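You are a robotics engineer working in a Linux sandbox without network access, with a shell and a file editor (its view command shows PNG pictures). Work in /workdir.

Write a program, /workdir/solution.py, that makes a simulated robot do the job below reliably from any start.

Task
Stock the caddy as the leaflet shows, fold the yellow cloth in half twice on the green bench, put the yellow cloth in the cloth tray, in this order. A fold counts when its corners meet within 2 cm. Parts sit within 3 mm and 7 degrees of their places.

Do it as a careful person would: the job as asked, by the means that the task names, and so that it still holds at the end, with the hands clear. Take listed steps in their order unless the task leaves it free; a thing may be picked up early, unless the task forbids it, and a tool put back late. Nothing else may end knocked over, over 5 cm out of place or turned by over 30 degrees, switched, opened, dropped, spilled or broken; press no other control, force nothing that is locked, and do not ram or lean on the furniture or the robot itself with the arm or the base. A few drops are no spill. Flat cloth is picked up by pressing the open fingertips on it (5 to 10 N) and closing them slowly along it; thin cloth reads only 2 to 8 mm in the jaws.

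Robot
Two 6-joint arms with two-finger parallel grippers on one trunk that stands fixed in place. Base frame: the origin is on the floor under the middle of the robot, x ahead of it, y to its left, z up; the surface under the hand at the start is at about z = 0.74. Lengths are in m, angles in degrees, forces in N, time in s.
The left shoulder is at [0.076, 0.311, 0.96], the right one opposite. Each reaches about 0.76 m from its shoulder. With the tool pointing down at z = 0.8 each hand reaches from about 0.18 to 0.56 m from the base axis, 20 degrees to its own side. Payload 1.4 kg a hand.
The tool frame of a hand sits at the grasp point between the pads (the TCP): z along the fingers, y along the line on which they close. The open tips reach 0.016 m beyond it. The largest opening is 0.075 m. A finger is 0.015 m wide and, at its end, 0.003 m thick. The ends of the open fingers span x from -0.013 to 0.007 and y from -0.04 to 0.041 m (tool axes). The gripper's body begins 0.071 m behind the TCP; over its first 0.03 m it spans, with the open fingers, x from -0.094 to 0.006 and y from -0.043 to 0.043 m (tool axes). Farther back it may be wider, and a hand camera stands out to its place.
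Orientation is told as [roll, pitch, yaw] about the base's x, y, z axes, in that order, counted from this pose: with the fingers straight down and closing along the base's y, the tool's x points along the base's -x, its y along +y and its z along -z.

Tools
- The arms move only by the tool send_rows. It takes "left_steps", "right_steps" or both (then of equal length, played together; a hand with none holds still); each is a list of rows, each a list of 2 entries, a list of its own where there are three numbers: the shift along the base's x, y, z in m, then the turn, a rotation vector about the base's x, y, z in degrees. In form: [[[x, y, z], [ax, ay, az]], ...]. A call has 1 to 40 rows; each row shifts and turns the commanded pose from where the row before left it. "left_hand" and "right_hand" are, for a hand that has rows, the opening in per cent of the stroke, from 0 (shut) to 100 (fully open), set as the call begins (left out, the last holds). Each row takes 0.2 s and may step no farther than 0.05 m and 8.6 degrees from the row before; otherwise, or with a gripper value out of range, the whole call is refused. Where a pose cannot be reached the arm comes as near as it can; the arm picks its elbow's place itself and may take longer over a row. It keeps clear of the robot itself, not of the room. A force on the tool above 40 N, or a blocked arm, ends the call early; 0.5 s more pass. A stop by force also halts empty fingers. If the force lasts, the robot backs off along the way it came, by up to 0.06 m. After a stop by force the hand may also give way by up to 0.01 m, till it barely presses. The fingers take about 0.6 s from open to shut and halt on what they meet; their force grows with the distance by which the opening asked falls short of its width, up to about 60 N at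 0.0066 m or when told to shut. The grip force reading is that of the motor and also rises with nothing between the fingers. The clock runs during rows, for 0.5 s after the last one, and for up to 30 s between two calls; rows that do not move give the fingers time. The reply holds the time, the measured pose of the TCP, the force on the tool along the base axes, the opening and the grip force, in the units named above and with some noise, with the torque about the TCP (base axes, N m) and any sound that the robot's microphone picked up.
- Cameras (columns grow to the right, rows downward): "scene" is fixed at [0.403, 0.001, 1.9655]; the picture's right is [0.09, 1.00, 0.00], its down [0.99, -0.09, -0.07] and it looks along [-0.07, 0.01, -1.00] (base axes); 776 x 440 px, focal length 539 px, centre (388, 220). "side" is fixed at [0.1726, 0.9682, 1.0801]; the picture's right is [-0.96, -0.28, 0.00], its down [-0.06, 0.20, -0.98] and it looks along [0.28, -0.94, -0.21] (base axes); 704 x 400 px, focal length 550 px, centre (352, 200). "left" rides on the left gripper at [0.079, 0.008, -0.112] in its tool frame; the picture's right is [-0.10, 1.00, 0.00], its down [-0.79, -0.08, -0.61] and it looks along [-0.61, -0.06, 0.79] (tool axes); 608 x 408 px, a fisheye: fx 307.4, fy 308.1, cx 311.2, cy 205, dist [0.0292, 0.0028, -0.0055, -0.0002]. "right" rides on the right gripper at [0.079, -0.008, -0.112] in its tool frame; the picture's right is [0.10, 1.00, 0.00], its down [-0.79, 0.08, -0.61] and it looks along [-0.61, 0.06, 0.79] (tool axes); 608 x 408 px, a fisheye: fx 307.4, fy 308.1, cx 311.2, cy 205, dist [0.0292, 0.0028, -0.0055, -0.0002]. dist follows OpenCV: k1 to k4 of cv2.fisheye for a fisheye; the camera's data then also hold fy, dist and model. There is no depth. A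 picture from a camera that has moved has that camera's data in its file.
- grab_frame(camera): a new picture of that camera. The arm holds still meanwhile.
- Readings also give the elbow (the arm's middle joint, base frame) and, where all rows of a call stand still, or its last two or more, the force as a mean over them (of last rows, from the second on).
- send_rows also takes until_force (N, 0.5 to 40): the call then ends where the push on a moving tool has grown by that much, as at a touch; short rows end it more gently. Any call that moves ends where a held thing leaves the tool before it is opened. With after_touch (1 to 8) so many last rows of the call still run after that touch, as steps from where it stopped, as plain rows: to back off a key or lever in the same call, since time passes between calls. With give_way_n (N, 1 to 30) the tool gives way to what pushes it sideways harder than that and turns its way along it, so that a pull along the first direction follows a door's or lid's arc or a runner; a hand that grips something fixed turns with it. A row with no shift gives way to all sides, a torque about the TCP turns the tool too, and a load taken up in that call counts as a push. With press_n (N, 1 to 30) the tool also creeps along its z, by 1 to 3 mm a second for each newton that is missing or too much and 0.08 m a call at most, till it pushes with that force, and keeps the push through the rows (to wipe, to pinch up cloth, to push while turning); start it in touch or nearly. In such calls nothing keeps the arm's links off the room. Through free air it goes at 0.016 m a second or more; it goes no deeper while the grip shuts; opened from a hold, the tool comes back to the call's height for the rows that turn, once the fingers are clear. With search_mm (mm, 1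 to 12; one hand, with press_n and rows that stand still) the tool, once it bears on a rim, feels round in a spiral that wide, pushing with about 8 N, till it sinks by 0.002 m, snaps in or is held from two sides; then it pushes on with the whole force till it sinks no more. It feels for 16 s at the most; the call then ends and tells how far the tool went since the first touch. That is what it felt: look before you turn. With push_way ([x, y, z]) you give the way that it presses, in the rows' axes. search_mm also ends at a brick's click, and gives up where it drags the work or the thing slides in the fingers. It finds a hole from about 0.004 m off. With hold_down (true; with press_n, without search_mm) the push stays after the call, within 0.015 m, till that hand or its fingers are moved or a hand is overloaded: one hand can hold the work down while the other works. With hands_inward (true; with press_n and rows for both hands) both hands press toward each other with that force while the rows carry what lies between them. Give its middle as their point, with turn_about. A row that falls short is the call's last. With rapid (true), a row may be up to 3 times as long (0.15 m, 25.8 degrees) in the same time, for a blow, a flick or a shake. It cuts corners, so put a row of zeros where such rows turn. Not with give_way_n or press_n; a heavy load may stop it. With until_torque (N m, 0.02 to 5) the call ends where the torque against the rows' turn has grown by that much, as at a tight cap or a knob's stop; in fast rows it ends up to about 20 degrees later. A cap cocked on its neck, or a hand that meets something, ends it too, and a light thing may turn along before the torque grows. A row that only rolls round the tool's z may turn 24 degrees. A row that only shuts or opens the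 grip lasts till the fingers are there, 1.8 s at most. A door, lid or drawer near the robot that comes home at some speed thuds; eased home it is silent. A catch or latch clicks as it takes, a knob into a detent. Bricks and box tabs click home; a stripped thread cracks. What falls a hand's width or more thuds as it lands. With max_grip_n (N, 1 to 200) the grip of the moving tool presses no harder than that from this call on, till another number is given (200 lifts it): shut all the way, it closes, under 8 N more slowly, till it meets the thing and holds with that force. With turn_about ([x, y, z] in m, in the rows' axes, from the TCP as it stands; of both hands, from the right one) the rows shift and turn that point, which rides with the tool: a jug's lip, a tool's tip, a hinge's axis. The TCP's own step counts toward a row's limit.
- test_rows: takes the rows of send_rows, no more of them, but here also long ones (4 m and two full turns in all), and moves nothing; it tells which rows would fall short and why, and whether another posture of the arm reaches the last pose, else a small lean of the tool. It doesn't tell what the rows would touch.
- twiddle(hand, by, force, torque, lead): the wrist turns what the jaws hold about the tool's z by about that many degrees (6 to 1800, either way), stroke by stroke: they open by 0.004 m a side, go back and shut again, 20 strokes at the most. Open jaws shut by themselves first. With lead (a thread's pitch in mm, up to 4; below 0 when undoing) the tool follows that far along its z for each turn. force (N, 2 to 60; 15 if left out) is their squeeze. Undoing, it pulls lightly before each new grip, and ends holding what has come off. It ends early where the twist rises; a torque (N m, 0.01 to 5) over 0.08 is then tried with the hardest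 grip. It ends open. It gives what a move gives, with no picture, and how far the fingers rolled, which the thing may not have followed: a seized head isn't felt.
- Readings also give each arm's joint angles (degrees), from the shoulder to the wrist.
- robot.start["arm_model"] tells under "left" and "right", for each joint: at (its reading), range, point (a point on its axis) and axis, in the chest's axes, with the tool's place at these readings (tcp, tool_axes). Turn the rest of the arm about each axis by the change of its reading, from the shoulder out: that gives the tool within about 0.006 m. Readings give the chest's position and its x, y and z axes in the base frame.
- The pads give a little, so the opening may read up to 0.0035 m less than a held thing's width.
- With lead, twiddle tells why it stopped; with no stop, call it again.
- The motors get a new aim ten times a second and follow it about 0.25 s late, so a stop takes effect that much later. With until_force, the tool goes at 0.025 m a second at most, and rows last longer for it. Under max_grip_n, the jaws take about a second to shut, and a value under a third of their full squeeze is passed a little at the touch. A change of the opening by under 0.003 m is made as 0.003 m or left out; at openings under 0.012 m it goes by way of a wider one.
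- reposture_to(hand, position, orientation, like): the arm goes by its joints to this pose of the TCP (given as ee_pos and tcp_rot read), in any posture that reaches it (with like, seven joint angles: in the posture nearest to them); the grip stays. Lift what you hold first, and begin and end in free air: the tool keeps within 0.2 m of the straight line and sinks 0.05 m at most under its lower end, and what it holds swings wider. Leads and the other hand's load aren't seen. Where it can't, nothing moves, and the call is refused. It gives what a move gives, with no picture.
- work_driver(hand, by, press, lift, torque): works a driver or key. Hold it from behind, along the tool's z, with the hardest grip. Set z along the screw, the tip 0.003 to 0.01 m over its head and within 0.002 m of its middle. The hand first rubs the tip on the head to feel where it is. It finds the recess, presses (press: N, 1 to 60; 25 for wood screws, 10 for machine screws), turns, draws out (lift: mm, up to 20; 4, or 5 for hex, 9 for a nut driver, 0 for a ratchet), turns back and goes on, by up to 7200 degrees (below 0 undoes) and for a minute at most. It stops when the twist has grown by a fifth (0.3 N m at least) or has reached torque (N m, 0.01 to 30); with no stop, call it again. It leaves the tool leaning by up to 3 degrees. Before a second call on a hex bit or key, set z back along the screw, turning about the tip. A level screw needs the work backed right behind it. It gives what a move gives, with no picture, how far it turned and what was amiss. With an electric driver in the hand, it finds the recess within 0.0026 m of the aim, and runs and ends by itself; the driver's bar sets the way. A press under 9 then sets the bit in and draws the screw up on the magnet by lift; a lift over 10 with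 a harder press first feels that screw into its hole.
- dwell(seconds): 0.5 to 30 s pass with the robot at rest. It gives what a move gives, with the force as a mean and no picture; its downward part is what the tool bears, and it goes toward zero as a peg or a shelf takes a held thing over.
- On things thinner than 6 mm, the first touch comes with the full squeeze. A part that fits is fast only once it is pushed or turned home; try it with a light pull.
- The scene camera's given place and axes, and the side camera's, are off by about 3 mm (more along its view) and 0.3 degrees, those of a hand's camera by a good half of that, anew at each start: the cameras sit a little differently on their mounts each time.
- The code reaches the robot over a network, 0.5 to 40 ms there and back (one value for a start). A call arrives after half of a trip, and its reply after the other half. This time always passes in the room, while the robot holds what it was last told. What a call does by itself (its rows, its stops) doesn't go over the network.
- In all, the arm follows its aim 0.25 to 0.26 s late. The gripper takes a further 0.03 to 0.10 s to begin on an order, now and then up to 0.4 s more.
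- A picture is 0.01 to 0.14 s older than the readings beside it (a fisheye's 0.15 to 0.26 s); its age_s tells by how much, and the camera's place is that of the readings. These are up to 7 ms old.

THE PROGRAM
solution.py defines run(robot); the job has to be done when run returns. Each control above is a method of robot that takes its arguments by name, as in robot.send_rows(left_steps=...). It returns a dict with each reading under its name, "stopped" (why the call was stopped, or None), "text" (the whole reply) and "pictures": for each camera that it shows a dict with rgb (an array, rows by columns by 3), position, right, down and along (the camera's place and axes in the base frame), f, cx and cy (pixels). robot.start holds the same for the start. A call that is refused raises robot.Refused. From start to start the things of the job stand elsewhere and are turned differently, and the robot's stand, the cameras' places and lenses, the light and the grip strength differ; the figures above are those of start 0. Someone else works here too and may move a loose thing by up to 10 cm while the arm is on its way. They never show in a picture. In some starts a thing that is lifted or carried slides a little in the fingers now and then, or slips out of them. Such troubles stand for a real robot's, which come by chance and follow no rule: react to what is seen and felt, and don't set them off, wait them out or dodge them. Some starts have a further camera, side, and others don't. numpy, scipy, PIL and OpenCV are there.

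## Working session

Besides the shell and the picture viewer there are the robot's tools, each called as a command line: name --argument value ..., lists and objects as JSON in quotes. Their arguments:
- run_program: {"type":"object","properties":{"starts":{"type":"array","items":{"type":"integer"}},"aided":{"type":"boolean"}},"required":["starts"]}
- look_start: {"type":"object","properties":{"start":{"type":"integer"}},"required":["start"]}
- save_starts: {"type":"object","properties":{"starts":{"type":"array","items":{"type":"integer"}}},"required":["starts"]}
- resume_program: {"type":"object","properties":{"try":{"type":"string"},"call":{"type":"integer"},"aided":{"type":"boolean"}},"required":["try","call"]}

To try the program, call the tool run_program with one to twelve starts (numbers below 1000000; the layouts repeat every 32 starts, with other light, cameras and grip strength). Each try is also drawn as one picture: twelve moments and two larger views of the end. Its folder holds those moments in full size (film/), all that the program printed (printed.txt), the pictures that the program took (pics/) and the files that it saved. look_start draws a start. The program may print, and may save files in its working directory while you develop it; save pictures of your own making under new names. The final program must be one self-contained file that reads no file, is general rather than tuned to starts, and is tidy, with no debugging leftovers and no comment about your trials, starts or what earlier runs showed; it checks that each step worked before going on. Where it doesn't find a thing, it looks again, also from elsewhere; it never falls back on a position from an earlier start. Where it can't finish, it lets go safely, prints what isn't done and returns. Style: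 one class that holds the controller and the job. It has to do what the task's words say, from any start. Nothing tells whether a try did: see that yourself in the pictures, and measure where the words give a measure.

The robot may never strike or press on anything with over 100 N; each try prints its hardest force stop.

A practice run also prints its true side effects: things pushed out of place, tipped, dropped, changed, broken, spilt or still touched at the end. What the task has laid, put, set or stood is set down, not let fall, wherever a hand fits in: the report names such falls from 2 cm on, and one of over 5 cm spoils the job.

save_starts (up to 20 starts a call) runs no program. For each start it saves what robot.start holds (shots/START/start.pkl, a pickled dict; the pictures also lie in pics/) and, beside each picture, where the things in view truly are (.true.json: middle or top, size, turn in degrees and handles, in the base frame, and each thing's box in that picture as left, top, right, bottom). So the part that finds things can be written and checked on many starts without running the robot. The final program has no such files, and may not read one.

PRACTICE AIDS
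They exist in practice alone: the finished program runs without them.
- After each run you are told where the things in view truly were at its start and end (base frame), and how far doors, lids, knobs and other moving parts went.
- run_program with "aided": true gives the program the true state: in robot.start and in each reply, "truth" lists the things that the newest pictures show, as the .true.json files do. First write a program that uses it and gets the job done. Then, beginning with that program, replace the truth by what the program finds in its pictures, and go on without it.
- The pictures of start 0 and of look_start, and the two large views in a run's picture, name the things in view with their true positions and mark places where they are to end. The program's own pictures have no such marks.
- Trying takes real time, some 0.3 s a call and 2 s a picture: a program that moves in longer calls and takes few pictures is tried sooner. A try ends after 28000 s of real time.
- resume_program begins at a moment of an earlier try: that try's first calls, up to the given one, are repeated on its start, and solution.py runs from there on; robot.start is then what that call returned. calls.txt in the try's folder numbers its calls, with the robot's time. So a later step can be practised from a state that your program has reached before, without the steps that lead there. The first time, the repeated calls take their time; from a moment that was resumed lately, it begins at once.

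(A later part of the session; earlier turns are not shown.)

```bash
cd /workdir; cat src/a_geometry.py
```

```text
"""Stock the caddy, fold the yellow cloth in half twice and lay it in the cloth tray.

The things are found by their colours and located by fitting their edges in the pictures.
One Kalman filter holds their places together with the errors of the arms and cameras, so
every picture also calibrates the arm that took it. Lengths are in m and angles in radians,
except in the tables of shapes, which are in mm.
"""
import itertools
from types import SimpleNamespace as Bag

import cv2
import numpy as np
from numpy.linalg import inv, norm
from scipy.spatial import cKDTree
from scipy.spatial.transform import Rotation

MM = 0.001
DEG = np.pi / 180
TABLE = 0.74
CELL = 4 * MM
UP = np.array([0.0, 0.0, 1.0])
HANDS = ("left", "right")


# ---------------------------------------------------------------- poses

def rot_x(angle):
    c, s = np.cos(angle), np.sin(angle)
    return np.array([[1, 0, 0], [0, c, -s], [0, s, c]])


def rot_y(angle):
    c, s = np.cos(angle), np.sin(angle)
    return np.array([[c, 0, s], [0, 1, 0], [-s, 0, c]])


def rot_z(angle):
    c, s = np.cos(angle), np.sin(angle)
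    return np.array([[c, -s, 0], [s, c, 0], [0, 0, 1]])


def turn(vector):
    return cv2.Rodrigues(np.asarray(vector, float))[0]


def turn_vector(matrix):
    return Rotation.from_matrix(matrix).as_rotvec()


def pose(position=(0, 0, 0), rotation=np.eye(3)):
    frame = np.eye(4)
    frame[:3, :3], frame[:3, 3] = rotation, position
    return frame


def apply(frame, points):
    return np.asarray(points) @ frame[:3, :3].T + frame[:3, 3]


def shifted(frame, shift):
    return pose(shift) @ frame


def nudge(twist):
    return pose(twist[:3], turn(twist[3:]))


def difference(start, end):
    """The twist, in the axes of start, that nudges start onto end."""
    step = inv(start) @ end
    return np.r_[step[:3, 3], turn_vector(step[:3, :3])]


def blend(start, end, share):
    return start @ nudge(share * difference(start, end))


def unit(vector):
    return vector / np.maximum(norm(vector, axis=-1, keepdims=True), 1e-9)


def bearing(vector):
    return np.arctan2(vector[1], vector[0])


def heading_vector(angle):
    return np.array([np.cos(angle), np.sin(angle), 0.0])


def wrap(angle, period=2 * np.pi):
    return (angle + period / 2) % period - period / 2


def lattice(*axes):
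    return np.stack(np.meshgrid(*axes, indexing="ij"), -1).reshape(-1, len(axes))


# ---------------------------------------------------------------- the arms

SHOULDER = {"left": np.array([0.06, 0.3, 0.96]), "right": np.array([0.06, -0.3, 0.96])}
SHOULDER_LINK, UPPER_ARM, FOREARM, WRIST_LINK = 0.02, 0.264, (0.245, 0.06), 0.0739
WRIST_TO_TCP = np.array([0.044, 0.0, 0.1663])
FINGERS_DOWN = np.diag([-1.0, 1.0, -1.0])
JOINT_LOW = np.array([-140, -80, -66, -84, -84, -114]) * DEG
JOINT_HIGH = np.array([140, 114, 82, 84, 84, 114]) * DEG
JOINT_LAG = np.array([0.25, 0.65, 0.45, 0.45, 0.35, 0.3]) * DEG
JOINT_STIFFNESS = np.array([80.0, 80.0, 80.0, 10.0, 10.0, 10.0])
STROKE = 0.075
FINGER_TIP = 0.016


def chain(hand, q):
    """The tool's pose, and each joint's axis and a point on it."""
    base = rot_z(q[0])
    pitch = base @ rot_y(q[1] + q[2] + q[3])
    shoulder = SHOULDER[hand] + SHOULDER_LINK * base[:, 0]
    elbow = shoulder + UPPER_ARM * (base @ rot_y(q[1]))[:, 2]
    knuckle = elbow + base @ rot_y(q[1] + q[2]) @ (FOREARM[0], 0, FOREARM[1])
    wrist = knuckle + WRIST_LINK * pitch[:, 0]
    rotation = pitch @ rot_z(q[4]) @ rot_x(q[5]) @ rot_y(np.pi / 2)
    axes = [UP, base[:, 1], base[:, 1], base[:, 1], pitch[:, 2], rotation[:, 2]]
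    points = [SHOULDER[hand], shoulder, elbow, knuckle, wrist, wrist]
    return pose(wrist + rotation @ WRIST_TO_TCP, rotation), np.array(axes), np.array(points)


def forward(hand, q):
    return chain(hand, q)[0]


def levers(hand, q, point):
    """How a point that rides with the tool moves with each joint, one row a joint."""
    tool, axes, points = chain(hand, q)
    return np.cross(axes, apply(tool, point) - points)


def inverse(hand, tool):
    """The joint angles for a pose; out of reach, those of a pose near it with a joint at its limit."""
    wrist = apply(tool, -WRIST_TO_TCP) - SHOULDER[hand]
    azimuth = bearing(wrist)
    r = rot_z(-azimuth) @ tool[:3, :3] @ rot_y(-np.pi / 2)
    pitch = np.arctan2(-r[2, 0], r[0, 0])
    out = norm(wrist[:2]) - SHOULDER_LINK - WRIST_LINK * np.cos(pitch)
    up = wrist[2] + WRIST_LINK * np.sin(pitch)
    fore, crook = np.hypot(*FOREARM), np.arctan2(*FOREARM)
    bend = np.arccos(np.clip((out ** 2 + up ** 2 - UPPER_ARM ** 2 - fore ** 2) / (2 * UPPER_ARM * fore), -1, 1))
    elbow = np.clip(bend - crook, JOINT_LOW[2], JOINT_HIGH[2])
    shoulder = np.arctan2(out, up) - np.arctan2(fore * np.sin(elbow + crook), UPPER_ARM + fore * np.cos(elbow + crook))
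    return np.clip([azimuth, shoulder, elbow, wrap(pitch - shoulder - elbow), np.arcsin(np.clip(r[1, 0], -1, 1)),
                    np.arctan2(-r[1, 2], r[1, 1])], JOINT_LOW, JOINT_HIGH)


def joint_margin(q):
    return min((q - JOINT_LOW).min(), (JOINT_HIGH - q).min())


def leaning(heading, tilt):
    """The tool's axes with the fingers leaning from straight down toward a heading."""
    return rot_z(heading) @ rot_y(-tilt) @ FINGERS_DOWN


def read_tool(reply, hand):
    angles = Rotation.from_euler("xyz", reply[hand + "_tcp_rot"], degrees=True)
    return pose(reply[hand + "_ee_pos"], angles.as_matrix() @ FINGERS_DOWN)


def row_between(start, end):
    return np.array([end[:3, 3] - start[:3, 3], turn_vector(end[:3, :3] @ start[:3, :3].T) / DEG])


def straight(hand, start, end, count=None):
    """Joint angles along the straight way between two poses."""
    count = count or int(norm(end[:3, 3] - start[:3, 3]) / 0.03) + 1
    return [inverse(hand, blend(start, end, k / count)) for k in range(1, count + 1)]


# The gripper in its tool frame, in mm: a finger as (z, back edge, thickness), the rest as boxes.
FINGER = np.array([[-66, -97, 25], [-55, -97, 25], [-45, -78, 23], [-30, -52, 17], [-10, -35, 9], [16, -13, 3]])
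FINGER_FRONT = 7
HAND_BOXES = np.array([[[-97, -50, -108], [7, 50, -64]],
                       [[-80, -36, -215], [-8, 36, -108]],
                       [[7, -19, -135], [91, 19, -100]]])
HAND_CAMERA = np.array([0.079, 0.0, -0.112])


def hand_distance(points, opening):
    """Distance from the gripper of points given in its tool frame."""
    points = points / MM
    x, y, z = points[..., 0], abs(points[..., 1]) - opening / MM / 2, points[..., 2]
    back, thickness = (np.interp(z, FINGER[:, 0], FINGER[:, k]) for k in (1, 2))
    gaps = [np.stack([np.maximum(0.75 * (back - x), x - FINGER_FRONT), np.maximum(-y, y - thickness),
                      np.maximum(FINGER[0, 0] - z, z - FINGER[-1, 0])], -1)]
    gaps += [np.maximum(low - points, points - high) for low, high in HAND_BOXES]
    gaps = np.array(gaps)
    return (norm(np.maximum(gaps, 0), axis=-1) + np.minimum(gaps.max(-1), 0)).min(0) * MM


def body_margin(hand, tool):
    """How far the hand's camera and fingers stay outside the zone round the robot's own body."""
    margins = []
    for point, keep_off in ((apply(tool, HAND_CAMERA), 0.0), (tool[:3, 3], -0.02)):
        margins += [max(point[0] - 0.195, point[2] - 0.935) - keep_off,
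                    norm(point[:2] - SHOULDER[hand][:2]) - 0.115, norm(point[:2]) - 0.17]
    return min(margins)


def hand_hulls(opening):
    """Corners of convex pieces that together cover the gripper, in its tool frame."""
    hulls = [lattice(*box.T) for box in HAND_BOXES]
    for side, k in itertools.product((-1, 1), range(len(FINGER) - 1)):
        hulls.append(np.array([[x, side * (opening / MM / 2 + y), z] for z, back, thickness in FINGER[k:k + 2]
                               for x in (back, FINGER_FRONT) for y in (0, thickness)]))
    return [hull * MM for hull in hulls]


HAND_CORNERS = np.concatenate(hand_hulls(0.05))


def strain_of(hand, tool, opening, obstacles):
    """How awkward a pose of a hand is; infinite if it is out of reach or too tight."""
    heights = apply(tool, HAND_CORNERS)[:, 2] - TABLE
    if heights.min() < 2 * MM or body_margin(hand, tool) < 0:
        return np.inf
    q = inverse(hand, tool)
    margin = min(joint_margin(q), joint_margin(inverse(hand, shifted(tool, 0.04 * UP))))
    if margin < 1.5 * DEG:
        return np.inf
    near = obstacles[norm(obstacles - tool[:3, 3], axis=1) < 0.2]
    room = min(hand_distance(apply(inv(tool), near), opening).min(initial=1), heights[:8 * len(HAND_BOXES)].min())
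    if room < MM:
        return np.inf
    sight = np.linspace(apply(tool, HAND_CAMERA), tool[:3, 3] - 0.03 * UP, 12)[:-2]
    blocked = norm(near[:, None] - sight, axis=2).min(initial=1) < 12 * MM
    return (10 * MM / room) ** 2 + (8 * DEG / margin) ** 2 + blocked + norm(q[4:]) ** 2 / 2


def arm_hulls(hand, q, opening):
    """Corners of convex pieces that together cover an arm, in the base frame."""
    tool, _, joints = chain(hand, q)
    cube = lattice(*[(-0.04, 0.04)] * 3) @ rot_z(q[0]).T
    return ([apply(tool, hull) for hull in hand_hulls(opening)]
            + [np.r_[start + cube, end + cube] for start, end in zip(joints[1:4], joints[2:5])])


# ---------------------------------------------------------------- the things

def solid(profile, at=(0, 0), half=None, bore=None, marks=None):
    """An upright solid from its (radius, height) profile: round, or a box grown by the radius.

    marks lists the profile's corners that show as lines even where they are not on the outline.
    """
    return Bag(profile=np.array(profile) * MM, at=np.array(at) * MM, marks=marks,
               half=None if half is None else np.array(half) * MM, bore=None if bore is None else bore * MM)


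def distance(shape, points):
    """Roughly the signed distance of points from a shape, which is a list of solids."""
    nearest = np.full(points.shape[:-1], np.inf)
    for part in shape:
        x, y, z = points[..., 0] - part.at[0], points[..., 1] - part.at[1], points[..., 2]
        r = np.hypot(x, y) if part.half is None else np.maximum(abs(x) - part.half[0], abs(y) - part.half[1])
        side = r - np.interp(z, part.profile[:, 1], part.profile[:, 0])
        if part.bore is not None:
            side = np.maximum(side, part.bore - r)
        ends = np.maximum(part.profile[0, 1] - z, z - part.profile[-1, 1])
        nearest = np.minimum(nearest, np.maximum(side, ends))
    return nearest


def midpoints(start, end, step):
    count = max(1, round(norm(end - start) / step))
    return start + (np.arange(count)[:, None] + 0.5) / count * (end - start)


def loop(part, radius, height, step):
    """Points round a solid at one height, and the level directions that point out of it."""
    if part.half is None:
        count = max(4, round(2 * np.pi * radius / step))
        angles = 2 * np.pi * np.arange(count) / count
        out = np.c_[np.cos(angles), np.sin(angles)]
        points = radius * out
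    else:
        corners = np.array([[1, 1], [-1, 1], [-1, -1], [1, -1]]) * (part.half + radius)
        sides = [midpoints(corners[k - 1], corners[k], step) for k in range(4)]
        out = np.repeat([[1, 0], [0, 1], [-1, 0], [0, -1]], [len(side) for side in sides], 0)
        points = np.concatenate(sides)
    return np.c_[points + part.at, np.full(len(points), height)], np.c_[out, np.zeros(len(out))]


def skin(shape, step):
    """Evenly spread points on a shape's outside, and their normals."""
    points, normals = [], []
    for part in shape:
        inner = part.bore if part.bore is not None else 0.0 if part.half is None else -part.half.min()
        outline = np.r_[part.profile, [[inner, part.profile[-1, 1]]]]
        for start, end in zip(outline, outline[1:]):
            outward, upward = unit(end - start)[::-1] * (1, -1)
            for radius, height in midpoints(start, end, step):
                ring, out = loop(part, radius, height, step)
                points.append(ring)
                normals.append(outward * out + upward * UP)
    points, normals = np.concatenate(points), np.concatenate(normals)
    bare = distance(shape, points + 0.5 * MM * normals) > 0
    return points[bare], normals[bare]


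def edges(shape, eye, step):
    """Points on the creases, marks and outlines of a shape as seen from eye, and their directions."""
    points, directions = [], []

    def add_line(start, end):
        points.append(midpoints(start, end, step))
        directions.append(np.tile(unit(end - start), (len(points[-1]), 1)))

    for part in shape:
        low, high = part.profile[0, 1], part.profile[-1, 1]
        toward = eye[:2] - part.at
        slopes = np.diff(np.r_[[[0, low]], part.profile, [[0, high]]], axis=0)
        bores = [] if part.bore is None else [(part.bore, low), (part.bore, high)]
        for k, (radius, height) in enumerate([*part.profile, *bores]):
            ring, out = loop(part, radius, height, step)
            if part.marks is not None and k not in part.marks:
                before, after = (rise * (out[:, :2] @ toward - radius) - run * (eye[2] - height)
                                 for run, rise in slopes[k:k + 2])
                ring, out = ring[before * after < 0], out[before * after < 0]
            points.append(ring)
            directions.append(np.cross(UP, out))
        for (r0, z0), (r1, z1) in zip(part.profile, part.profile[1:]):
            if part.half is not None:
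                for sign in lattice((-1, 1), (-1, 1)):
                    add_line(np.r_[part.at + sign * (part.half + r0), z0], np.r_[part.at + sign * (part.half + r1), z1])
            elif z1 - z0 > MM:
                cosine = (r0 + (r1 - r0) * (eye[2] - z0) / (z1 - z0)) / max(norm(toward), 1e-9)
                for side in (-1, 1) if abs(cosine) < 1 else ():
                    out = heading_vector(bearing(toward) + side * np.arccos(cosine))
                    add_line(np.r_[part.at, z0] + r0 * out, np.r_[part.at, z1] + r1 * out)
    return np.concatenate(points), np.concatenate(directions)


def hidden(points, eye, bodies):
    """Which points lie behind any of the bodies, each a (kind, pose), as seen from eye."""
    rays = unit(eye - points)
    steps = np.r_[np.arange(1.2, 40, 1.2), np.arange(40, 200, 3)] * MM
    covered = np.zeros(len(points), bool)
    for kind, frame in bodies:
        offset = apply(frame, kind.middle) - points
        passing = norm(offset - rays * np.maximum((offset * rays).sum(1, keepdims=True), 0), axis=1)
        near = np.flatnonzero((passing < kind.reach) & ~covered)
        probes = apply(inv(frame), points[near, None] + steps[:, None] * rays[near, None])
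        covered[near] = (distance(kind.shape, probes.astype(np.float32)) < -0.25 * MM).any(1)
    return covered


def kind_of(shape, paint, step=5 * MM, squeeze=25, **more):
    """A kind of thing. paint lists (colour, lowest, highest) bands of its surface, the telling one first."""
    points, normals = skin(shape, step)
    low, high = points.min(0), points.max(0)
    bands = [(colour, (points[:, 2] >= start * MM) & (points[:, 2] <= end * MM)) for colour, start, end in paint]
    return Bag(shape=shape, points=points, normals=normals, bands=bands, middle=(low + high) / 2,
               reach=norm(high - low) / 2 + step, height=high[2], round=shape[0].half is None,
               half=np.maximum(high, -low)[:2], squeeze=squeeze, **more)


FLOOR, RIM, WALL = 10.5, 33.5, 3
ITEMS = {
    "tissue pack": kind_of(
        [solid([(0, 0), (0, 70)], half=(9.9, 25.9))],
        [("blue", 0, 71)], socket=(60, 30), holds=(54, 60, 66)),
    "dropper bottle": kind_of(
        [solid([(14.2, 0), (15.8, 2), (15.8, 25), (15.8, 50.5), (8.3, 63.5)], marks=(2, 3)),
         solid([(9.6, 63.5), (9.6, 77.5)], marks=(0,)), solid([(4.9, 77.5), (4.9, 95)], marks=())],
        [("brown", 51, 63), ("murky", 0, 24), ("label", 26, 49), ("black", 64, 96)], socket=(0, 30), holds=(47, 52)),
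    "air blower": kind_of(
        [solid([(18.5, 0), (21.3, 2.7), (21.3, 50.7), (18.7, 62.8), (7.8, 74.6)], marks=()),
         solid([(5.4, 74.6), (1.7, 115)], marks=(0,))],
        [("red", 0, 73)], squeeze=10, socket=(-66, 30), holds=(49, 54)),
    "finger cot jar": kind_of(
        [solid([(18.8, 0), (18.8, 49)], marks=()), solid([(19.8, 49), (19.8, 60)])],
        [("orange", 50, 61), ("label", 0, 48)], socket=(60, -34.3), holds=(50, 56)),
    "swab tube": kind_of(
        [solid([(10.8, 0), (10.8, 63)], marks=()), solid([(11.8, 63), (11.8, 78)])],
        [("green", 64, 79), ("label", 38, 60)], step=4 * MM, socket=(0, -34.3), holds=(67, 73)),
    "inspection torch": kind_of(
        [solid([(8.7, 0), (8.7, 53.6)], marks=()), solid([(10.5, 53.6), (10.5, 70)])],
        [("purple", 0, 52), ("white", 69.5, 71)], step=4 * MM, socket=(-66, -34.3), holds=(58, 65)),
}
LEAFLET_STEPS = (("tissue pack", "dropper bottle", "air blower"), ("finger cot jar", "swab tube", "inspection torch"))
BORES = {"dropper bottle": 17.3, "air blower": 22.7, "finger cot jar": 20.2, "swab tube": 12.2, "inspection torch": 10.1}
CADDY = kind_of(
    [solid([(0, 0), (0, FLOOR)], half=(97.8, 63.6)),
     solid([(WALL, FLOOR), (WALL, RIM)], ITEMS["tissue pack"].socket, half=(11.2, 27.2), bore=0),
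     *(solid([(bore + WALL, FLOOR), (bore + WALL, RIM)], ITEMS[name].socket, bore=bore) for name, bore in BORES.items())],
    [("grey", 0, 40)], step=9 * MM)
TRAY = kind_of(
    [solid([(0, 0), (0, 4)], half=(104, 104), marks=()), solid([(5, 0), (5, 22)], half=(104, 104), bore=0)],
    [("white", 0, 30)], step=16 * MM)
KINDS = {"caddy": CADDY, "tray": TRAY, **ITEMS}
```

```bash
cd /workdir; cat src/c_core.py
```

```text
# ---------------------------------------------------------------- the job

# Standard deviations of an arm's errors: joint offsets, play, sag for each m of lever,
# what wanders with the posture, and the twist of the camera on its mount.
ARM_DOUBT = np.array([[1.6 * DEG] * 6, [0.15 * DEG] * 5 + [0.4 * DEG], [0.01 * DEG] + [2.5 * DEG] * 2 + [6 * DEG] * 3,
                      [0.2 * DEG] * 6, [1.5 * MM] * 3 + [0.2 * DEG] * 3])
USUAL_PLAY = np.array([0.25, 0.1, 0.15, 0.15, 0.2, 0.3]) * DEG
SCENE_DOUBT = np.array([3 * MM, 3 * MM, 6 * MM] + [0.3 * DEG] * 3)
HAND_WEIGHT_AT = np.array([-0.035, 0.0, -0.1])
SHEET, HANG, TRAIL, INSET = 0.296, 0.17, 0.18, 0.02
TIP = np.array([0.006, 0.0, FINGER_TIP])
P = dict(p=(0.04, 0.04, 0.04), gap=0.008, lean=(2, 4, 8), f=(7, 7, 7), stretch=0.006, low=(0.008, 0.014, 0.012), inset=0.014,
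         roll=(0, -35, 0), off=(0, 0.05, 0.05), apex=0.1, rel=0.03, side=0, g=6, up=1)
STILL = [[0.0] * 3] * 2
# Grasps as (the fingers' tilt against the item's axis in degrees, how far the TCP stays off that axis in mm).
UPRIGHT_GRASPS = [(tilt, 0) for tilt in (10, 0, 16, 22, 28, 32, 36, 40, 44, 48, 54)]
LYING_GRASPS = [(tilt, back) for back in (2, 6, 10, 14) for tilt in (58, 64, -50, -56, 90, -90)]


class Job:
    """Moves the arms, keeps track of the things, and does the steps of the job.

    A step that goes wrong raises RuntimeError; the loop round it looks again and tries anew.
    """

    def __init__(self, robot):
        self.robot = robot
        sizes = {"scene": 6, **dict.fromkeys(HANDS, ARM_DOUBT.size), **dict.fromkeys(KINDS, 6)}
        ends = np.cumsum(list(sizes.values()))
        self.slot = {name: slice(end - size, end) for (name, size), end in zip(sizes.items(), ends)}
        self.errors = np.zeros(ends[-1])
        self.doubt = np.diag(np.r_[SCENE_DOUBT, ARM_DOUBT.ravel(), ARM_DOUBT.ravel(), np.zeros(6 * len(KINDS))] ** 2)
        pictures = robot.start["pictures"]
        self.scene_pose = camera_pose(pictures["scene"])
        self.tone = dict.fromkeys(("scene", *HANDS), np.array([-0.2, -0.18, 4.6], np.float32))
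        self.arms, self.things, self.leaflet, self.view, self.overview = {}, {}, None, None, None
        for hand in HANDS:
            tool = read_tool(robot.start, hand)
            q = inverse(hand, tool)
            self.arms[hand] = Bag(q=q, aim=tool, way=np.zeros(6), slack=np.zeros(6), opening=STROKE,
                                  mount=inv(tool) @ camera_pose(pictures[hand]))
            self.errors[self.slot[hand]].reshape(5, 6)[1] = USUAL_PLAY
            self.note_joints(hand, q)

    # ---- where things are

    def link_error(self, hand, errors, slack, lever):
        offset, play, sag, wander, _ = errors[self.slot[hand]].reshape(5, 6)
        return offset - play * slack + sag * lever + wander

    def joints(self, hand, errors=None):
        """The true joint angles of an arm."""
        arm = self.arms[hand]
        return arm.q + self.link_error(hand, self.errors if errors is None else errors, arm.slack, arm.lever)

    def frame(self, name, errors=None):
        """The true pose of a hand's tool or of a thing; None is the base."""
        errors = self.errors if errors is None else errors
        if name is None:
            return np.eye(4)
        if name in HANDS:
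            return forward(name, self.joints(name, errors))
        thing = self.things[name]
        return self.frame(thing.parent, errors) @ thing.local @ nudge(errors[self.slot[name]])

    def eye(self, camera, errors=None):
        errors = self.errors if errors is None else errors
        mounted = self.scene_pose if camera == "scene" else self.frame(camera, errors) @ self.arms[camera].mount
        return mounted @ nudge(errors[self.slot[camera]][-6:])

    def sensitivity(self, function, *names):
        """How the pose that function makes of the errors twists with each one that bears on the names."""
        columns, names = set(), list(names)
        for name in filter(None, names):
            columns.update(range(len(self.errors))[self.slot[name]])
            names += [self.things[name].parent] if name in self.things else []
        now, matrix = function(self.errors), np.zeros((6, len(self.errors)))
        for column in columns:
            step = inv(now) @ function(self.errors + 1e-6 * (np.arange(len(self.errors)) == column))
            matrix[:, column] = step[[0, 1, 2, 2, 0, 1], [3, 3, 3, 1, 2, 0]] / 1e-6
        return matrix

    def enter(self, name, parent, frame, doubt):
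        """Starts afresh on a thing that is at about this pose."""
        slot = self.slot[name]
        self.things[name] = Bag(parent=parent, local=inv(self.frame(parent)) @ frame)
        self.errors[slot] = self.doubt[slot] = self.doubt[:, slot] = 0
        self.doubt[slot, slot] = doubt

    def attach(self, name, parent):
        """From now on the thing rides with a hand or the caddy, or with None stands on the bench."""
        def local(errors):
            return inv(self.frame(parent, errors)) @ self.frame(name, errors)

        change = np.eye(len(self.errors))
        change[self.slot[name]] = self.sensitivity(local, name, parent)
        self.things[name] = Bag(parent=parent, local=local(self.errors))
        self.errors[self.slot[name]] = 0
        self.doubt = change @ self.doubt @ change.T

    def loosen(self, name, doubt):
        self.doubt[self.slot[name], self.slot[name]] += doubt

    def bodies(self, *but):
        return [(KINDS[name], self.frame(name)) for name in self.things if name not in but]

    def children(self, parent):
        return [name for name, thing in self.things.items() if thing.parent == parent]

    # ---- looking

    def measure(self, camera, name, extra=None):
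        """Fits a thing to the newest picture and, if that convinces, learns from it.

        extra is further doubt about the thing's pose, which is kept only if the fit convinces.
        """
        def relative(errors):
            return inv(self.eye(camera, errors)) @ self.frame(name, errors)

        kind, view, frame = KINDS[name], self.view, self.frame(name)
        view.pose = self.eye(camera)
        sight = apply(inv(frame), view.pose[:3, 3]) - kind.middle
        if norm(project(view, apply(frame, kind.middle)) - view.centre) > 420 or camera in HANDS and norm(sight) > 0.42:
            return None
        extra = np.zeros((6, 6)) if extra is None else extra
        matrix = self.sensitivity(relative, camera, name)
        blur = 0.3 * norm(sight) / view.focal[0]
        flaw = np.diag([blur ** 2] * 3 + [(blur / kind.reach) ** 2] * 3)
        flaw[:3, :3] += np.outer(sight, sight) * (blur / kind.reach) ** 2 * 4
        prior = matrix @ self.doubt @ matrix.T + extra + flaw
        fit = register(view, kind, frame, prior, self.bodies(name))
        if convincing(fit) and fit.surprise < 6:
            self.loosen(name, extra)
            gain = self.doubt @ matrix.T @ inv(prior)
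            linear = relative(self.errors) @ nudge(fit.twist)
            self.errors += gain @ fit.twist
            self.errors += gain @ (difference(relative(self.errors), linear) - flaw @ inv(prior) @ fit.twist)
            self.doubt -= gain @ (prior - fit.covariance) @ gain.T
            self.doubt = (self.doubt + self.doubt.T) / 2
            view.seen[name], view.pose = fit, self.eye(camera)
        return fit

    def look(self, camera):
        """Takes a picture and measures the known things in it. Gives the names of those seen."""
        picture = self.robot.grab_frame(camera=camera)["pictures"][camera]
        if camera in HANDS:
            self.note_joints(camera, inverse(camera, camera_pose(picture) @ inv(self.arms[camera].mount)))
        view = self.view = view_of(picture, self.tone[camera])
        self.tone[camera], view.pose, view.seen, view.camera = view.tone, self.eye(camera), {}, camera
        hulls = [self.leaflet] if camera == "scene" and self.leaflet is not None else []
        for hand, arm in self.arms.items():
            if hand == camera:
                view.shade = 0.8
                own = hand_hulls(arm.gap)
                hulls += [apply(self.frame(hand), hull) for hull in own[:1] + own[len(HAND_BOXES):]]
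            else:
                hulls += arm_hulls(hand, self.joints(hand), arm.gap)
        mask_out(view, hulls)
        for name in KINDS:
            if name in self.things and self.things[name].parent in HANDS:
                self.measure_held(camera, name)
            elif name in self.things:
                self.measure(camera, name, resting_doubt(self.frame(name), 0.25 * MM, 0.1 * DEG, tipping=0))
        return set(view.seen)

    def measure_held(self, camera, name):
        """Measures a thing in the fingers, allowing for ever larger slides until a fit convinces."""
        if camera != self.things[name].parent:
            return
        closing = self.frame(name)[:3, :3].T @ self.frame(camera)[:3, 1]
        grip = apply(inv(self.frame(name)), self.frame(camera)[:3, 3])
        pivoting = np.r_[np.cross(grip, closing), closing]
        for slide, swing in ((0.5 * MM, 0.7 * DEG), (4 * MM, 4 * DEG), (8 * MM, 10 * DEG)):
            extra = np.diag(np.square([0.3 * slide] * 2 + [slide] + [0.2 * swing] * 3))
            self.measure(camera, name, extra + np.outer(pivoting, pivoting) * swing ** 2)
            if name in self.view.seen:
                return

    def find(self, name, within=None, lying=False, better_than=0.0):
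        """Searches the newest picture for a thing on the bench: everywhere, or within a distance of its last place."""
        step = (8 if name in ("caddy", "tray") else 5) * MM
        if within is not None:
            places = apply(self.frame(name), KINDS[name].middle)[:2] + lattice(*[np.arange(-within, within, step)] * 2)
        else:
            places = lattice(np.arange(0.18, 0.82, step), np.arange(-0.78 if name == "tray" else -0.2, 0.75, step))
        if self.leaflet is not None:
            behind = unit(self.leaflet[2] - self.leaflet[0])[:2]
            places = places[(places - self.leaflet[0, :2]) @ behind < -0.01]
        fit = detect(self.view, KINDS[name], places, self.bodies(name, *self.children(name)), lying)
        if fit is None or fit.quality < better_than:
            return False
        yaw = 0 if KINDS[name].round and not lying else 5 * DEG
        self.enter(name, None, fit.pose, resting_doubt(fit.pose, 10 * MM, yaw))
        self.measure(self.view.camera, name)
        return True

    # ---- moving

    def note_joints(self, hand, q, turned_at=None):
        """Takes in a new reading of the motors; turned_at is where each one last set out in its present way."""
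        arm, wander = self.arms[hand], self.slot[hand].start + 18 + np.arange(6)
        play = np.maximum(self.errors[self.slot[hand]][6:12], 0.1 * DEG)
        since, slack = turned_at or (arm.q, arm.slack)
        kept = np.exp(-norm(q - arm.q) / (30 * DEG))
        self.errors[wander] *= kept
        self.doubt[wander] *= kept
        self.doubt[:, wander] *= kept
        self.doubt[wander, wander] += (1 - kept ** 2) * ARM_DOUBT[3] ** 2 + (0.05 * DEG) ** 2
        arm.q, arm.slack = q, np.clip(slack + (q - since) / play, -1, 1)
        arm.lever = -levers(hand, q, HAND_WEIGHT_AT)[:, 2]
        arm.gap = getattr(arm, "gap", STROKE)

    def note_reply(self, reply, turned_at=None):
        for hand, arm in self.arms.items():
            self.note_joints(hand, inverse(hand, read_tool(reply, hand)), (turned_at or {}).get(hand))
            arm.gap, arm.force = reply[hand + "_finger_gap"], np.array(reply[hand + "_ft_force"])

    def take_aim(self, hand):
        """Makes the commanded pose, which is unknown at first and after a stop, the present one."""
        arm = self.arms[hand]
        arm.aim = forward(hand, arm.q)
        angles = Rotation.from_matrix(arm.aim[:3, :3] @ FINGERS_DOWN).as_euler("xyz", degrees=True)
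        try:
            self.note_reply(self.robot.reposture_to(hand=hand, position=arm.aim[:3, 3].tolist(), orientation=angles.tolist()))
        except self.robot.Refused:
            pass

    def send(self, rows, turned_at=None, **options):
        """Plays rows, given for each hand. A call that ends early is a setback."""
        for first in range(0, len(next(iter(rows.values()))), 40):
            reply = self.robot.send_rows(**{hand + "_steps": steps[first:first + 40] for hand, steps in rows.items()},
                                         **options)
            trouble = reply["stopped"] or next((line for line in reply["text"].split("\n") if "out of reach" in line), None)
            if trouble:
                self.note_reply(reply)
                for hand in rows:
                    self.take_aim(hand)
                raise RuntimeError(trouble)
        self.note_reply(reply, turned_at)

    def follow(self, paths, pace=0.04, push=None, pushing=False, settle=1, **options):
        """Moves the hands together through equally many true joint angles, by at most pace in a row.

        The commands lead the joints by their friction and play. push is a force, and the point
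        in the tool's frame where it acts, that the hands are to bear on something at the end.
        """
        aims, turned_at = {}, {}
        for hand, path in paths.items():
            arm, before = self.arms[hand], self.joints(hand)
            since, slack, aims[hand] = arm.q.copy(), arm.slack.copy(), [arm.aim]
            for q in path:
                way = np.clip(arm.way + (q - before) / (0.08 * DEG), -1, 1)
                motors = q - self.link_error(hand, self.errors, way, -levers(hand, q, HAND_WEIGHT_AT)[:, 2])
                turning = (way * arm.way < 0) & (q is not path[0])
                since[turning], slack[turning] = (before - q + motors)[turning], arm.way[turning]
                arm.way, before = way, q
                lead = JOINT_LAG * way
                if push is not None and (pushing or q is path[-1]):
                    lead = lead + levers(hand, q, push[1]) @ push[0] / JOINT_STIFFNESS
                aims[hand].append(forward(hand, motors + lead))
            arm.aim, turned_at[hand] = aims[hand][-1], (since, slack)
        rows = {hand: [] for hand in paths}
        for k in range(len(next(iter(paths.values())))):
            steps = {hand: row_between(aims[hand][k], aims[hand][k + 1]) for hand in paths}
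            count = int(max(max(norm(shift) / pace, norm(spin) / 8) for shift, spin in steps.values())) + 1
            for hand, step in steps.items():
                rows[hand] += [(step / count).tolist()] * count
        self.send({hand: steps + [STILL] * settle for hand, steps in rows.items()}, turned_at, **options)

    def move(self, goals, **options):
        """Moves the hands straight to true poses."""
        count = int(max(norm(goal[:3, 3] - self.frame(hand)[:3, 3]) for hand, goal in goals.items()) / 0.03) + 1
        self.follow({hand: straight(hand, self.frame(hand), goal, count) for hand, goal in goals.items()}, **options)

    def grip(self, openings, force=200, rows=2):
        for hand, opening in openings.items():
            self.arms[hand].opening = min(opening, STROKE)
        self.send({hand: [STILL] * rows for hand in openings}, max_grip_n=force,
                  **{hand + "_hand": 100 * self.arms[hand].opening / STROKE for hand in openings})

    def obstacles(self, *but):
        """Points on everything that stands on the bench."""
        points = [apply(self.frame(name), KINDS[name].points) for name, thing in self.things.items()
                  if name not in but and thing.parent not in HANDS]
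        if self.leaflet is not None:
            points += [midpoints(low, high, 0.02) for low, high in
                       zip(np.linspace(*self.leaflet[:2], 22), np.linspace(*self.leaflet[2:], 22))]
        return np.concatenate(points + [np.zeros((1, 3))])

    def room(self, hand, tool, obstacles):
        """The clearance of a hand, and of what it carries, at a pose."""
        near = obstacles[norm(obstacles - tool[:3, 3], axis=1) < 0.22]
        gaps = [hand_distance(apply(inv(tool), near), self.arms[hand].gap).min(initial=1),
                apply(tool, HAND_CORNERS)[:, 2].min() - TABLE]
        for name in self.children(hand):
            carried = tool @ inv(self.frame(hand)) @ self.frame(name)
            gaps += [distance(KINDS[name].shape, apply(inv(carried), near)).min(initial=1),
                     apply(carried, KINDS[name].points)[:, 2].min() - TABLE]
        return min(gaps)

    def way_to(self, hand, goal):
        """Joint angles up from here, across as low as is clear of the things, and down to the goal."""
        start, obstacles, best = self.frame(hand), self.obstacles(), None
        for height in np.arange(min(start[2, 3], goal[2, 3]), 1.06, 0.02):
            ends = [shifted(end, max(height - end[2, 3], 0) * UP) for end in (start, goal)]
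            first, last = (inverse(hand, end) for end in ends)
            across = np.linspace(first, last, int(abs(last - first).max() / (5 * DEG)) + 2)
            tools = [forward(hand, q) for q in across]
            spare = min(min(self.room(hand, tool, obstacles) - 0.022, body_margin(hand, tool) + 0.005) for tool in tools)
            if best is None or spare > best[0]:
                rise = straight(hand, start, ends[0]) if height > start[2, 3] else []
                descent = straight(hand, ends[1], goal) if height > goal[2, 3] else []
                best = spare, rise + list(across[1:]) + descent
            if spare > 0:
                break
        return best[1]

    def travel(self, goals):
        """Takes the hands to true poses over everything that stands in between."""
        paths = {hand: self.way_to(hand, goal) for hand, goal in goals.items()}
        count = max(len(path) for path in paths.values())
        self.follow({hand: path + [path[-1].copy() for _ in range(count - len(path))] for hand, path in paths.items()})

    def park(self, *hands):
        """Draws the hands back beside the shoulders: out of the scene camera's way, yet clear of the wall on the right."""
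        headings = {"left": 80 * DEG, "right": -52 * DEG}
        self.travel({hand: pose(SHOULDER[hand] + 0.23 * heading_vector(headings[hand]) + 0.02 * UP,
                                leaning(headings[hand], 10 * DEG)) for hand in hands})

    def peer(self, hand, place, side=0.0):
        """Looks at a place on the bench from above, with the fingers just beyond it and out of the way."""
        toward = place - SHOULDER[hand]
        tilt, short = (np.interp(norm(toward[:2]), (0.42, 0.62), span) for span in ((10 * DEG, 30 * DEG), (0.03, 0.12)))
        heading = bearing(toward) + side
        position = SHOULDER[hand] + np.clip(norm(toward[:2]) - short, 0.25, 0.55) * heading_vector(heading) - 0.04 * UP
        self.travel({hand: pose(position, leaning(heading, tilt))})
        return self.look(hand)
```

```bash
cd /workdir; cat src/e_cloth.py
```

```text
    # ---- the cloth
    # An edge's frame lies on the bench in the middle of that edge of the cloth, with its x pointing off the cloth.
    # One fingertip presses on the cloth and the other on the bench beside it, so that closing takes up all layers.

    @staticmethod
    def edge_frame(start, end):
        """The frame of the edge between two corners that follow each other anticlockwise."""
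        return pose((start + end) / 2, rot_z(bearing(end - start) - np.pi / 2))

    @staticmethod
    def pinch_grasp(along, heading, tilt):
        """A tool's pose in an edge's frame, with the fingertips on the edge."""
        return pose((0, along, 0), leaning(heading * DEG, tilt * DEG)) @ pose(-TIP)

    @staticmethod
    def course(edge, *stations):
        """Poses of the held edge through stations: how far in from a frame, how high, and how far rolled inward."""
        stations = np.array(stations, float)
        steps = [np.linspace(start, end, int(norm((end - start) * (1, 1, 0.003)) / 0.025) + 2)[1:]
                 for start, end in zip(stations, stations[1:])]
        return [edge @ pose((-inward, 0, height), rot_y(roll * DEG)) for inward, height, roll in np.concatenate([stations[:1], *steps])]

    def bench_cost(self):
        """A function that tells how badly the cloth would lie on a rectangle, given by a frame and its spans."""
        floor, things = room_map(self.overview, "bench", "yellow"), cKDTree(self.obstacles()[:, :2])

        def cost(frame, xs, ys):
            points = apply(frame, lattice(np.linspace(*xs, 9), np.linspace(*ys, 11), [0]))
            room = min(floor(points).min() + 0.01, things.query(points[:, :2])[0].min())
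            return (max(0.015 - room, 0) / 0.007) ** 2

        return cost

    def course_strain(self, hand, frames, grasp, obstacles):
        strain = 0
        for frame in frames:
            strain += strain_of(hand, shifted(frame, 6 * MM * UP) @ grasp, 0.04, obstacles) / len(frames)
            if strain == np.inf:
                break
        return strain

    def survey_cloth(self):
        """The corners of the cloth, anticlockwise from the near right one, as seen from above."""
        for _ in range(3):
            self.look_from_above()
            patch = cloth_patch(self.view)
            if patch is not None:
                return corners_of(patch)
        raise RuntimeError("the cloth is nowhere to be seen")

    def sight_edge(self, hand, edge, span, band=0.025):
        """The ends of a span of an edge of the cloth, corrected by a hand's picture where they are corners."""
        self.look(hand)
        mask_out(self.view, [apply(frame, lattice(*np.c_[-kind.half, kind.half], (0, kind.height))) for kind, frame in self.bodies()])
        patch = cloth_patch(self.view)
        part = apply(edge, [(0, span[0], 0), (0, span[1], 0), (-0.09, span[1], 0), (-0.09, span[0], 0)])
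        corners, seen = fit_corners(np.zeros((0, 3)) if patch is None else patch.rim[patch.free], part, band)
        self.say("SIGHT", hand, seen, (corners - part)[:2, :2].ravel() * 1000, corners[:2, :2].ravel() * 1000)
        if not seen[0]:
            raise RuntimeError("the cloth has been moved")
        return corners[:2]

    def aim_at_edge(self, hand, edge, width, grasp):
        """An edge's frame, as a hand's picture shows it, so placed that the grasp keeps its way from the nearer corner."""
        side = np.sign(apply(grasp, TIP)[1])
        ends = self.sight_edge(hand, edge, sorted((side * width / 2, side * (width / 2 - min(width, 0.16)))))
        return pose(ends[int(side > 0)], self.edge_frame(*ends)[:3, :3]) @ pose((0, -side * width / 2, 0))

    def press(self, goals, force):
        self.move({hand: shifted(goal, 0.008 * UP) for hand, goal in goals.items()}, pace=0.015)
        self.move(goals, pace=0.006, push=(-force * UP, TIP), settle=2)

    def rise(self, hands, height=0.07):
        self.move({hand: shifted(self.frame(hand), height * UP) for hand in hands}, pace=0.02)

    def carry(self, frames, grasps, **options):
        """Moves the hands, each with its grasp on its own list of frames."""
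        self.follow({hand: [inverse(hand, frame @ grasp) for frame in frames[hand]] for hand, grasp in grasps.items()}, **options)

    def pinch(self, edge, width, grasps, stage):
        """Takes hold of an edge. Gives the edge's frame for each hand, as that hand saw it."""
        depth, opening = P["p"][stage], P["p"][stage] + P["gap"]
        astride = pose((opening / 2 - depth, 0, (1, 2, 4)[stage] * MM), rot_y(P["lean"][stage] * DEG))
        self.grip(dict.fromkeys(grasps, opening))
        self.travel({hand: shifted(edge @ astride @ grasp, 0.06 * UP) for hand, grasp in grasps.items()})
        edges = {hand: self.aim_at_edge(hand, edge, width, grasp) for hand, grasp in grasps.items()}
        self.move({hand: shifted(edges[hand] @ astride @ grasp, 0.015 * UP) for hand, grasp in grasps.items()}, pace=0.015)
        edges = {hand: self.aim_at_edge(hand, edges[hand], width, grasp) for hand, grasp in grasps.items()}
        self.move({hand: edges[hand] @ astride @ grasp for hand, grasp in grasps.items()}, pace=0.006, push=(-P["f"][stage] * UP, TIP), settle=2)
        self.cl("pressed", *grasps)
        self.grip(dict.fromkeys(grasps, 0), force=P["g"], rows=12)
        soft = {hand: self.arms[hand].gap for hand in grasps}
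        self.grip(dict.fromkeys(grasps, 0))
        self.say("PINCH", *["%s soft %.1f firm %.1f %s" % (hand, soft[hand] * 1000, self.arms[hand].gap * 1000, self.arms[hand].force) for hand in grasps])
        self.cl("pinched", *grasps)
        return edges

    def release(self, hands):
        self.cl("laid", *hands)
        self.grip(dict.fromkeys(hands, P["rel"]), rows=3)
        self.cl("opened", *hands)
        self.rise(hands, 0.07)

    def fold_once(self):
        corners, cost, obstacles = self.survey_cloth(), self.bench_cost(), self.obstacles()
        edge, depth = self.edge_frame(corners[3], corners[0]), P["p"][0]
        free, low = SHEET - depth, P["low"][0]
        first = [(-0.02, free + 0.025, 30), (0.17, free - 0.145, 20)]
        second = [first[-1], (depth + 0.04, 0.04, P["roll"][0]), (depth, low, P["roll"][0])]
        best = Bag(strain=np.inf)
        ends = [pose((x, y, TABLE), rot_z(np.pi)) for x in np.arange(0.28, 0.4, 0.015) for y in np.arange(-0.16, 0.1, 0.02)]
        ends = [(cost(end, (-0.17, 0.01), (-SHEET / 2, SHEET / 2)) + (norm(end[:2, 3] - (0.32, -0.06)) / 0.08) ** 2, end) for end in ends]
        for strain, end in sorted(ends, key=lambda option: option[0])[:8]:
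            frames, grasps = [edge, *self.course(end, *first)[::5], end], {}
            for hand, side in zip(HANDS, (-1, 1)):
                options = [self.pinch_grasp(side * (SHEET / 2 - P["inset"]), -side * 90, tilt) for tilt in (12, 20, 28)]
                strains = [k / 2 + self.course_strain(hand, frames, grasp, obstacles) for k, grasp in enumerate(options)]
                strain, grasps[hand] = strain + min(strains), options[np.argmin(strains)]
            if strain < best.strain:
                best = Bag(strain=strain, end=end, grasps=grasps)
        if best.strain == np.inf:
            raise RuntimeError("there is no room to fold the cloth")
        self.say("PLAN1", best.strain, best.end[:3, 3] * 1000, [np.arccos(-g[2, 2]) // DEG for g in best.grasps.values()])
        edges = self.pinch(edge, SHEET, best.grasps, 0)
        taut = {hand: shifted(grasp, (0, np.sign(grasp[1, 3]) * P["stretch"], 0)) for hand, grasp in best.grasps.items()}
        lift = self.course(blend(*edges.values(), 0.5), (0.015, 0.015, 0), (0.03, 0.1, 0), (0.03, 0.15, 10))
        down = self.course(best.end, *first)
        self.carry(dict.fromkeys(HANDS, lift), taut, pace=0.02)
        self.cl("lifted", *HANDS)
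        self.carry(dict.fromkeys(HANDS, [blend(lift[-1], down[0], share) for share in np.linspace(0.1, 1, 10)]), taut, pace=0.02, settle=6)
        self.cl("hanging", *HANDS)
        self.carry(dict.fromkeys(HANDS, down), taut, pace=0.02)
        ends = {hand: self.aim_at_edge(hand, best.end, SHEET, grasp) for hand, grasp in best.grasps.items()}
        self.cl("apex")
        self.carry({hand: self.course(ends[hand], *second)[1:] for hand in HANDS}, best.grasps, pace=0.015)
        self.release(HANDS)

    def fold_twice(self):
        corners, obstacles = self.survey_cloth(), self.obstacles()
        self.cl("FOLD1")
        depth, best = P["p"][1], Bag(strain=np.inf)
        first = [(0, 0.015, 0), (0.1, P["apex"], 0), (0.16, P["apex"], -10)]
        second = [(0.135, P["apex"], 10), (depth + 0.04, 0.04, -P["roll"][1]), (depth, P["low"][1], -P["roll"][1])]
        about = pose(rotation=rot_z(np.pi))
        for k, hand, tilt in itertools.product((0, 2), HANDS, (0, 10, 20, 30)):
            edge, end = self.edge_frame(*corners[k:k + 2]), self.edge_frame(*corners[2 - k:4 - k])
            width, side = norm(corners[k] - corners[k + 1]), k - 1
            grasp = self.pinch_grasp(side * (width / 2 - P["off"][1]), -side * 90, tilt)
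            frames = self.course(edge, *first)[::4] + [frame @ about for frame in self.course(end, *second)[-1:]]
            strain = self.course_strain(hand, frames, grasp, obstacles) + (tilt / 20) ** 2 + (k == 0) + (hand == "left")
            if strain < best.strain:
                best = Bag(strain=strain, edge=edge, end=end, hand=hand, grasp=grasp, width=width, k=k, tilt=tilt)
        if best.strain == np.inf:
            raise RuntimeError("there is no room to fold the cloth")
        self.say("PLAN2", best.strain, best.hand, best.k, best.tilt)
        hand = best.hand
        edges = self.pinch(best.edge, best.width, {hand: best.grasp}, 1)
        self.carry({hand: self.course(edges[hand], *first)[:4]}, {hand: best.grasp}, pace=0.015)
        self.cl("lifted", hand)
        self.carry({hand: self.course(edges[hand], *first)[4:]}, {hand: best.grasp}, pace=0.015)
        end = self.aim_at_edge(hand, best.end @ pose((-0.015, 0, 0)), best.width, about @ best.grasp)
        self.cl("apex")
        self.carry({hand: self.course(end, *second)[1:]}, {hand: about @ best.grasp}, pace=0.015)
        self.release([hand])
        return best.k

    def stow_cloth(self, k):
        corners, obstacles = self.survey_cloth(), self.obstacles()
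        self.cl("FOLD2")
        depth, best = P["p"][2], Bag(strain=np.inf)
        free = 0.15 - depth
        first = [(0, 0.015, 0), (0.04, free + 0.06, 0)]
        second = [(0.165, free + 0.055, 0), (0.165, free + 0.015, 0), (depth, P["low"][2], P["roll"][2])]
        pair, side = ([[0, 1], [3, 0]], [[2, 3], [3, 0]])[k == 0][P["side"]], ((-1, 1), (1, -1))[k == 0][P["side"]]
        edge, width = self.edge_frame(*corners[pair]), norm(corners[pair[0]] - corners[pair[1]])
        for quarter, heading, tilt in itertools.product(range(4), (90, -90), (0, 10, 20, 30)):
            end = self.frame("tray") @ pose(4 * MM * UP, rot_z(quarter * np.pi / 2)) @ pose((0.075, 0, 0))
            grasp = self.pinch_grasp(side * (width / 2 - P["off"][2]), heading, tilt)
            frames = self.course(edge, *first)[::5] + self.course(end, *second)[::-4]
            strain = self.course_strain("right", frames, grasp, obstacles) + (tilt / 20) ** 2
            if strain < best.strain:
                best = Bag(strain=strain, end=end, grasp=grasp)
        if best.strain == np.inf:
            raise RuntimeError("there is no way to the tray")
        grasps = {"right": best.grasp}
        lift, down = self.course(self.pinch(edge, width, grasps, 2)["right"], *first), self.course(best.end, *second)
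        self.carry({"right": lift}, grasps, pace=0.015)
        self.cl("lifted", "right")
        self.follow({"right": list(np.linspace(*(inverse("right", frame @ best.grasp) for frame in (lift[-1], down[0])), 12)[1:])}, pace=0.025, settle=3)
        self.carry({"right": down}, grasps, pace=0.015)
        self.release(["right"])
```

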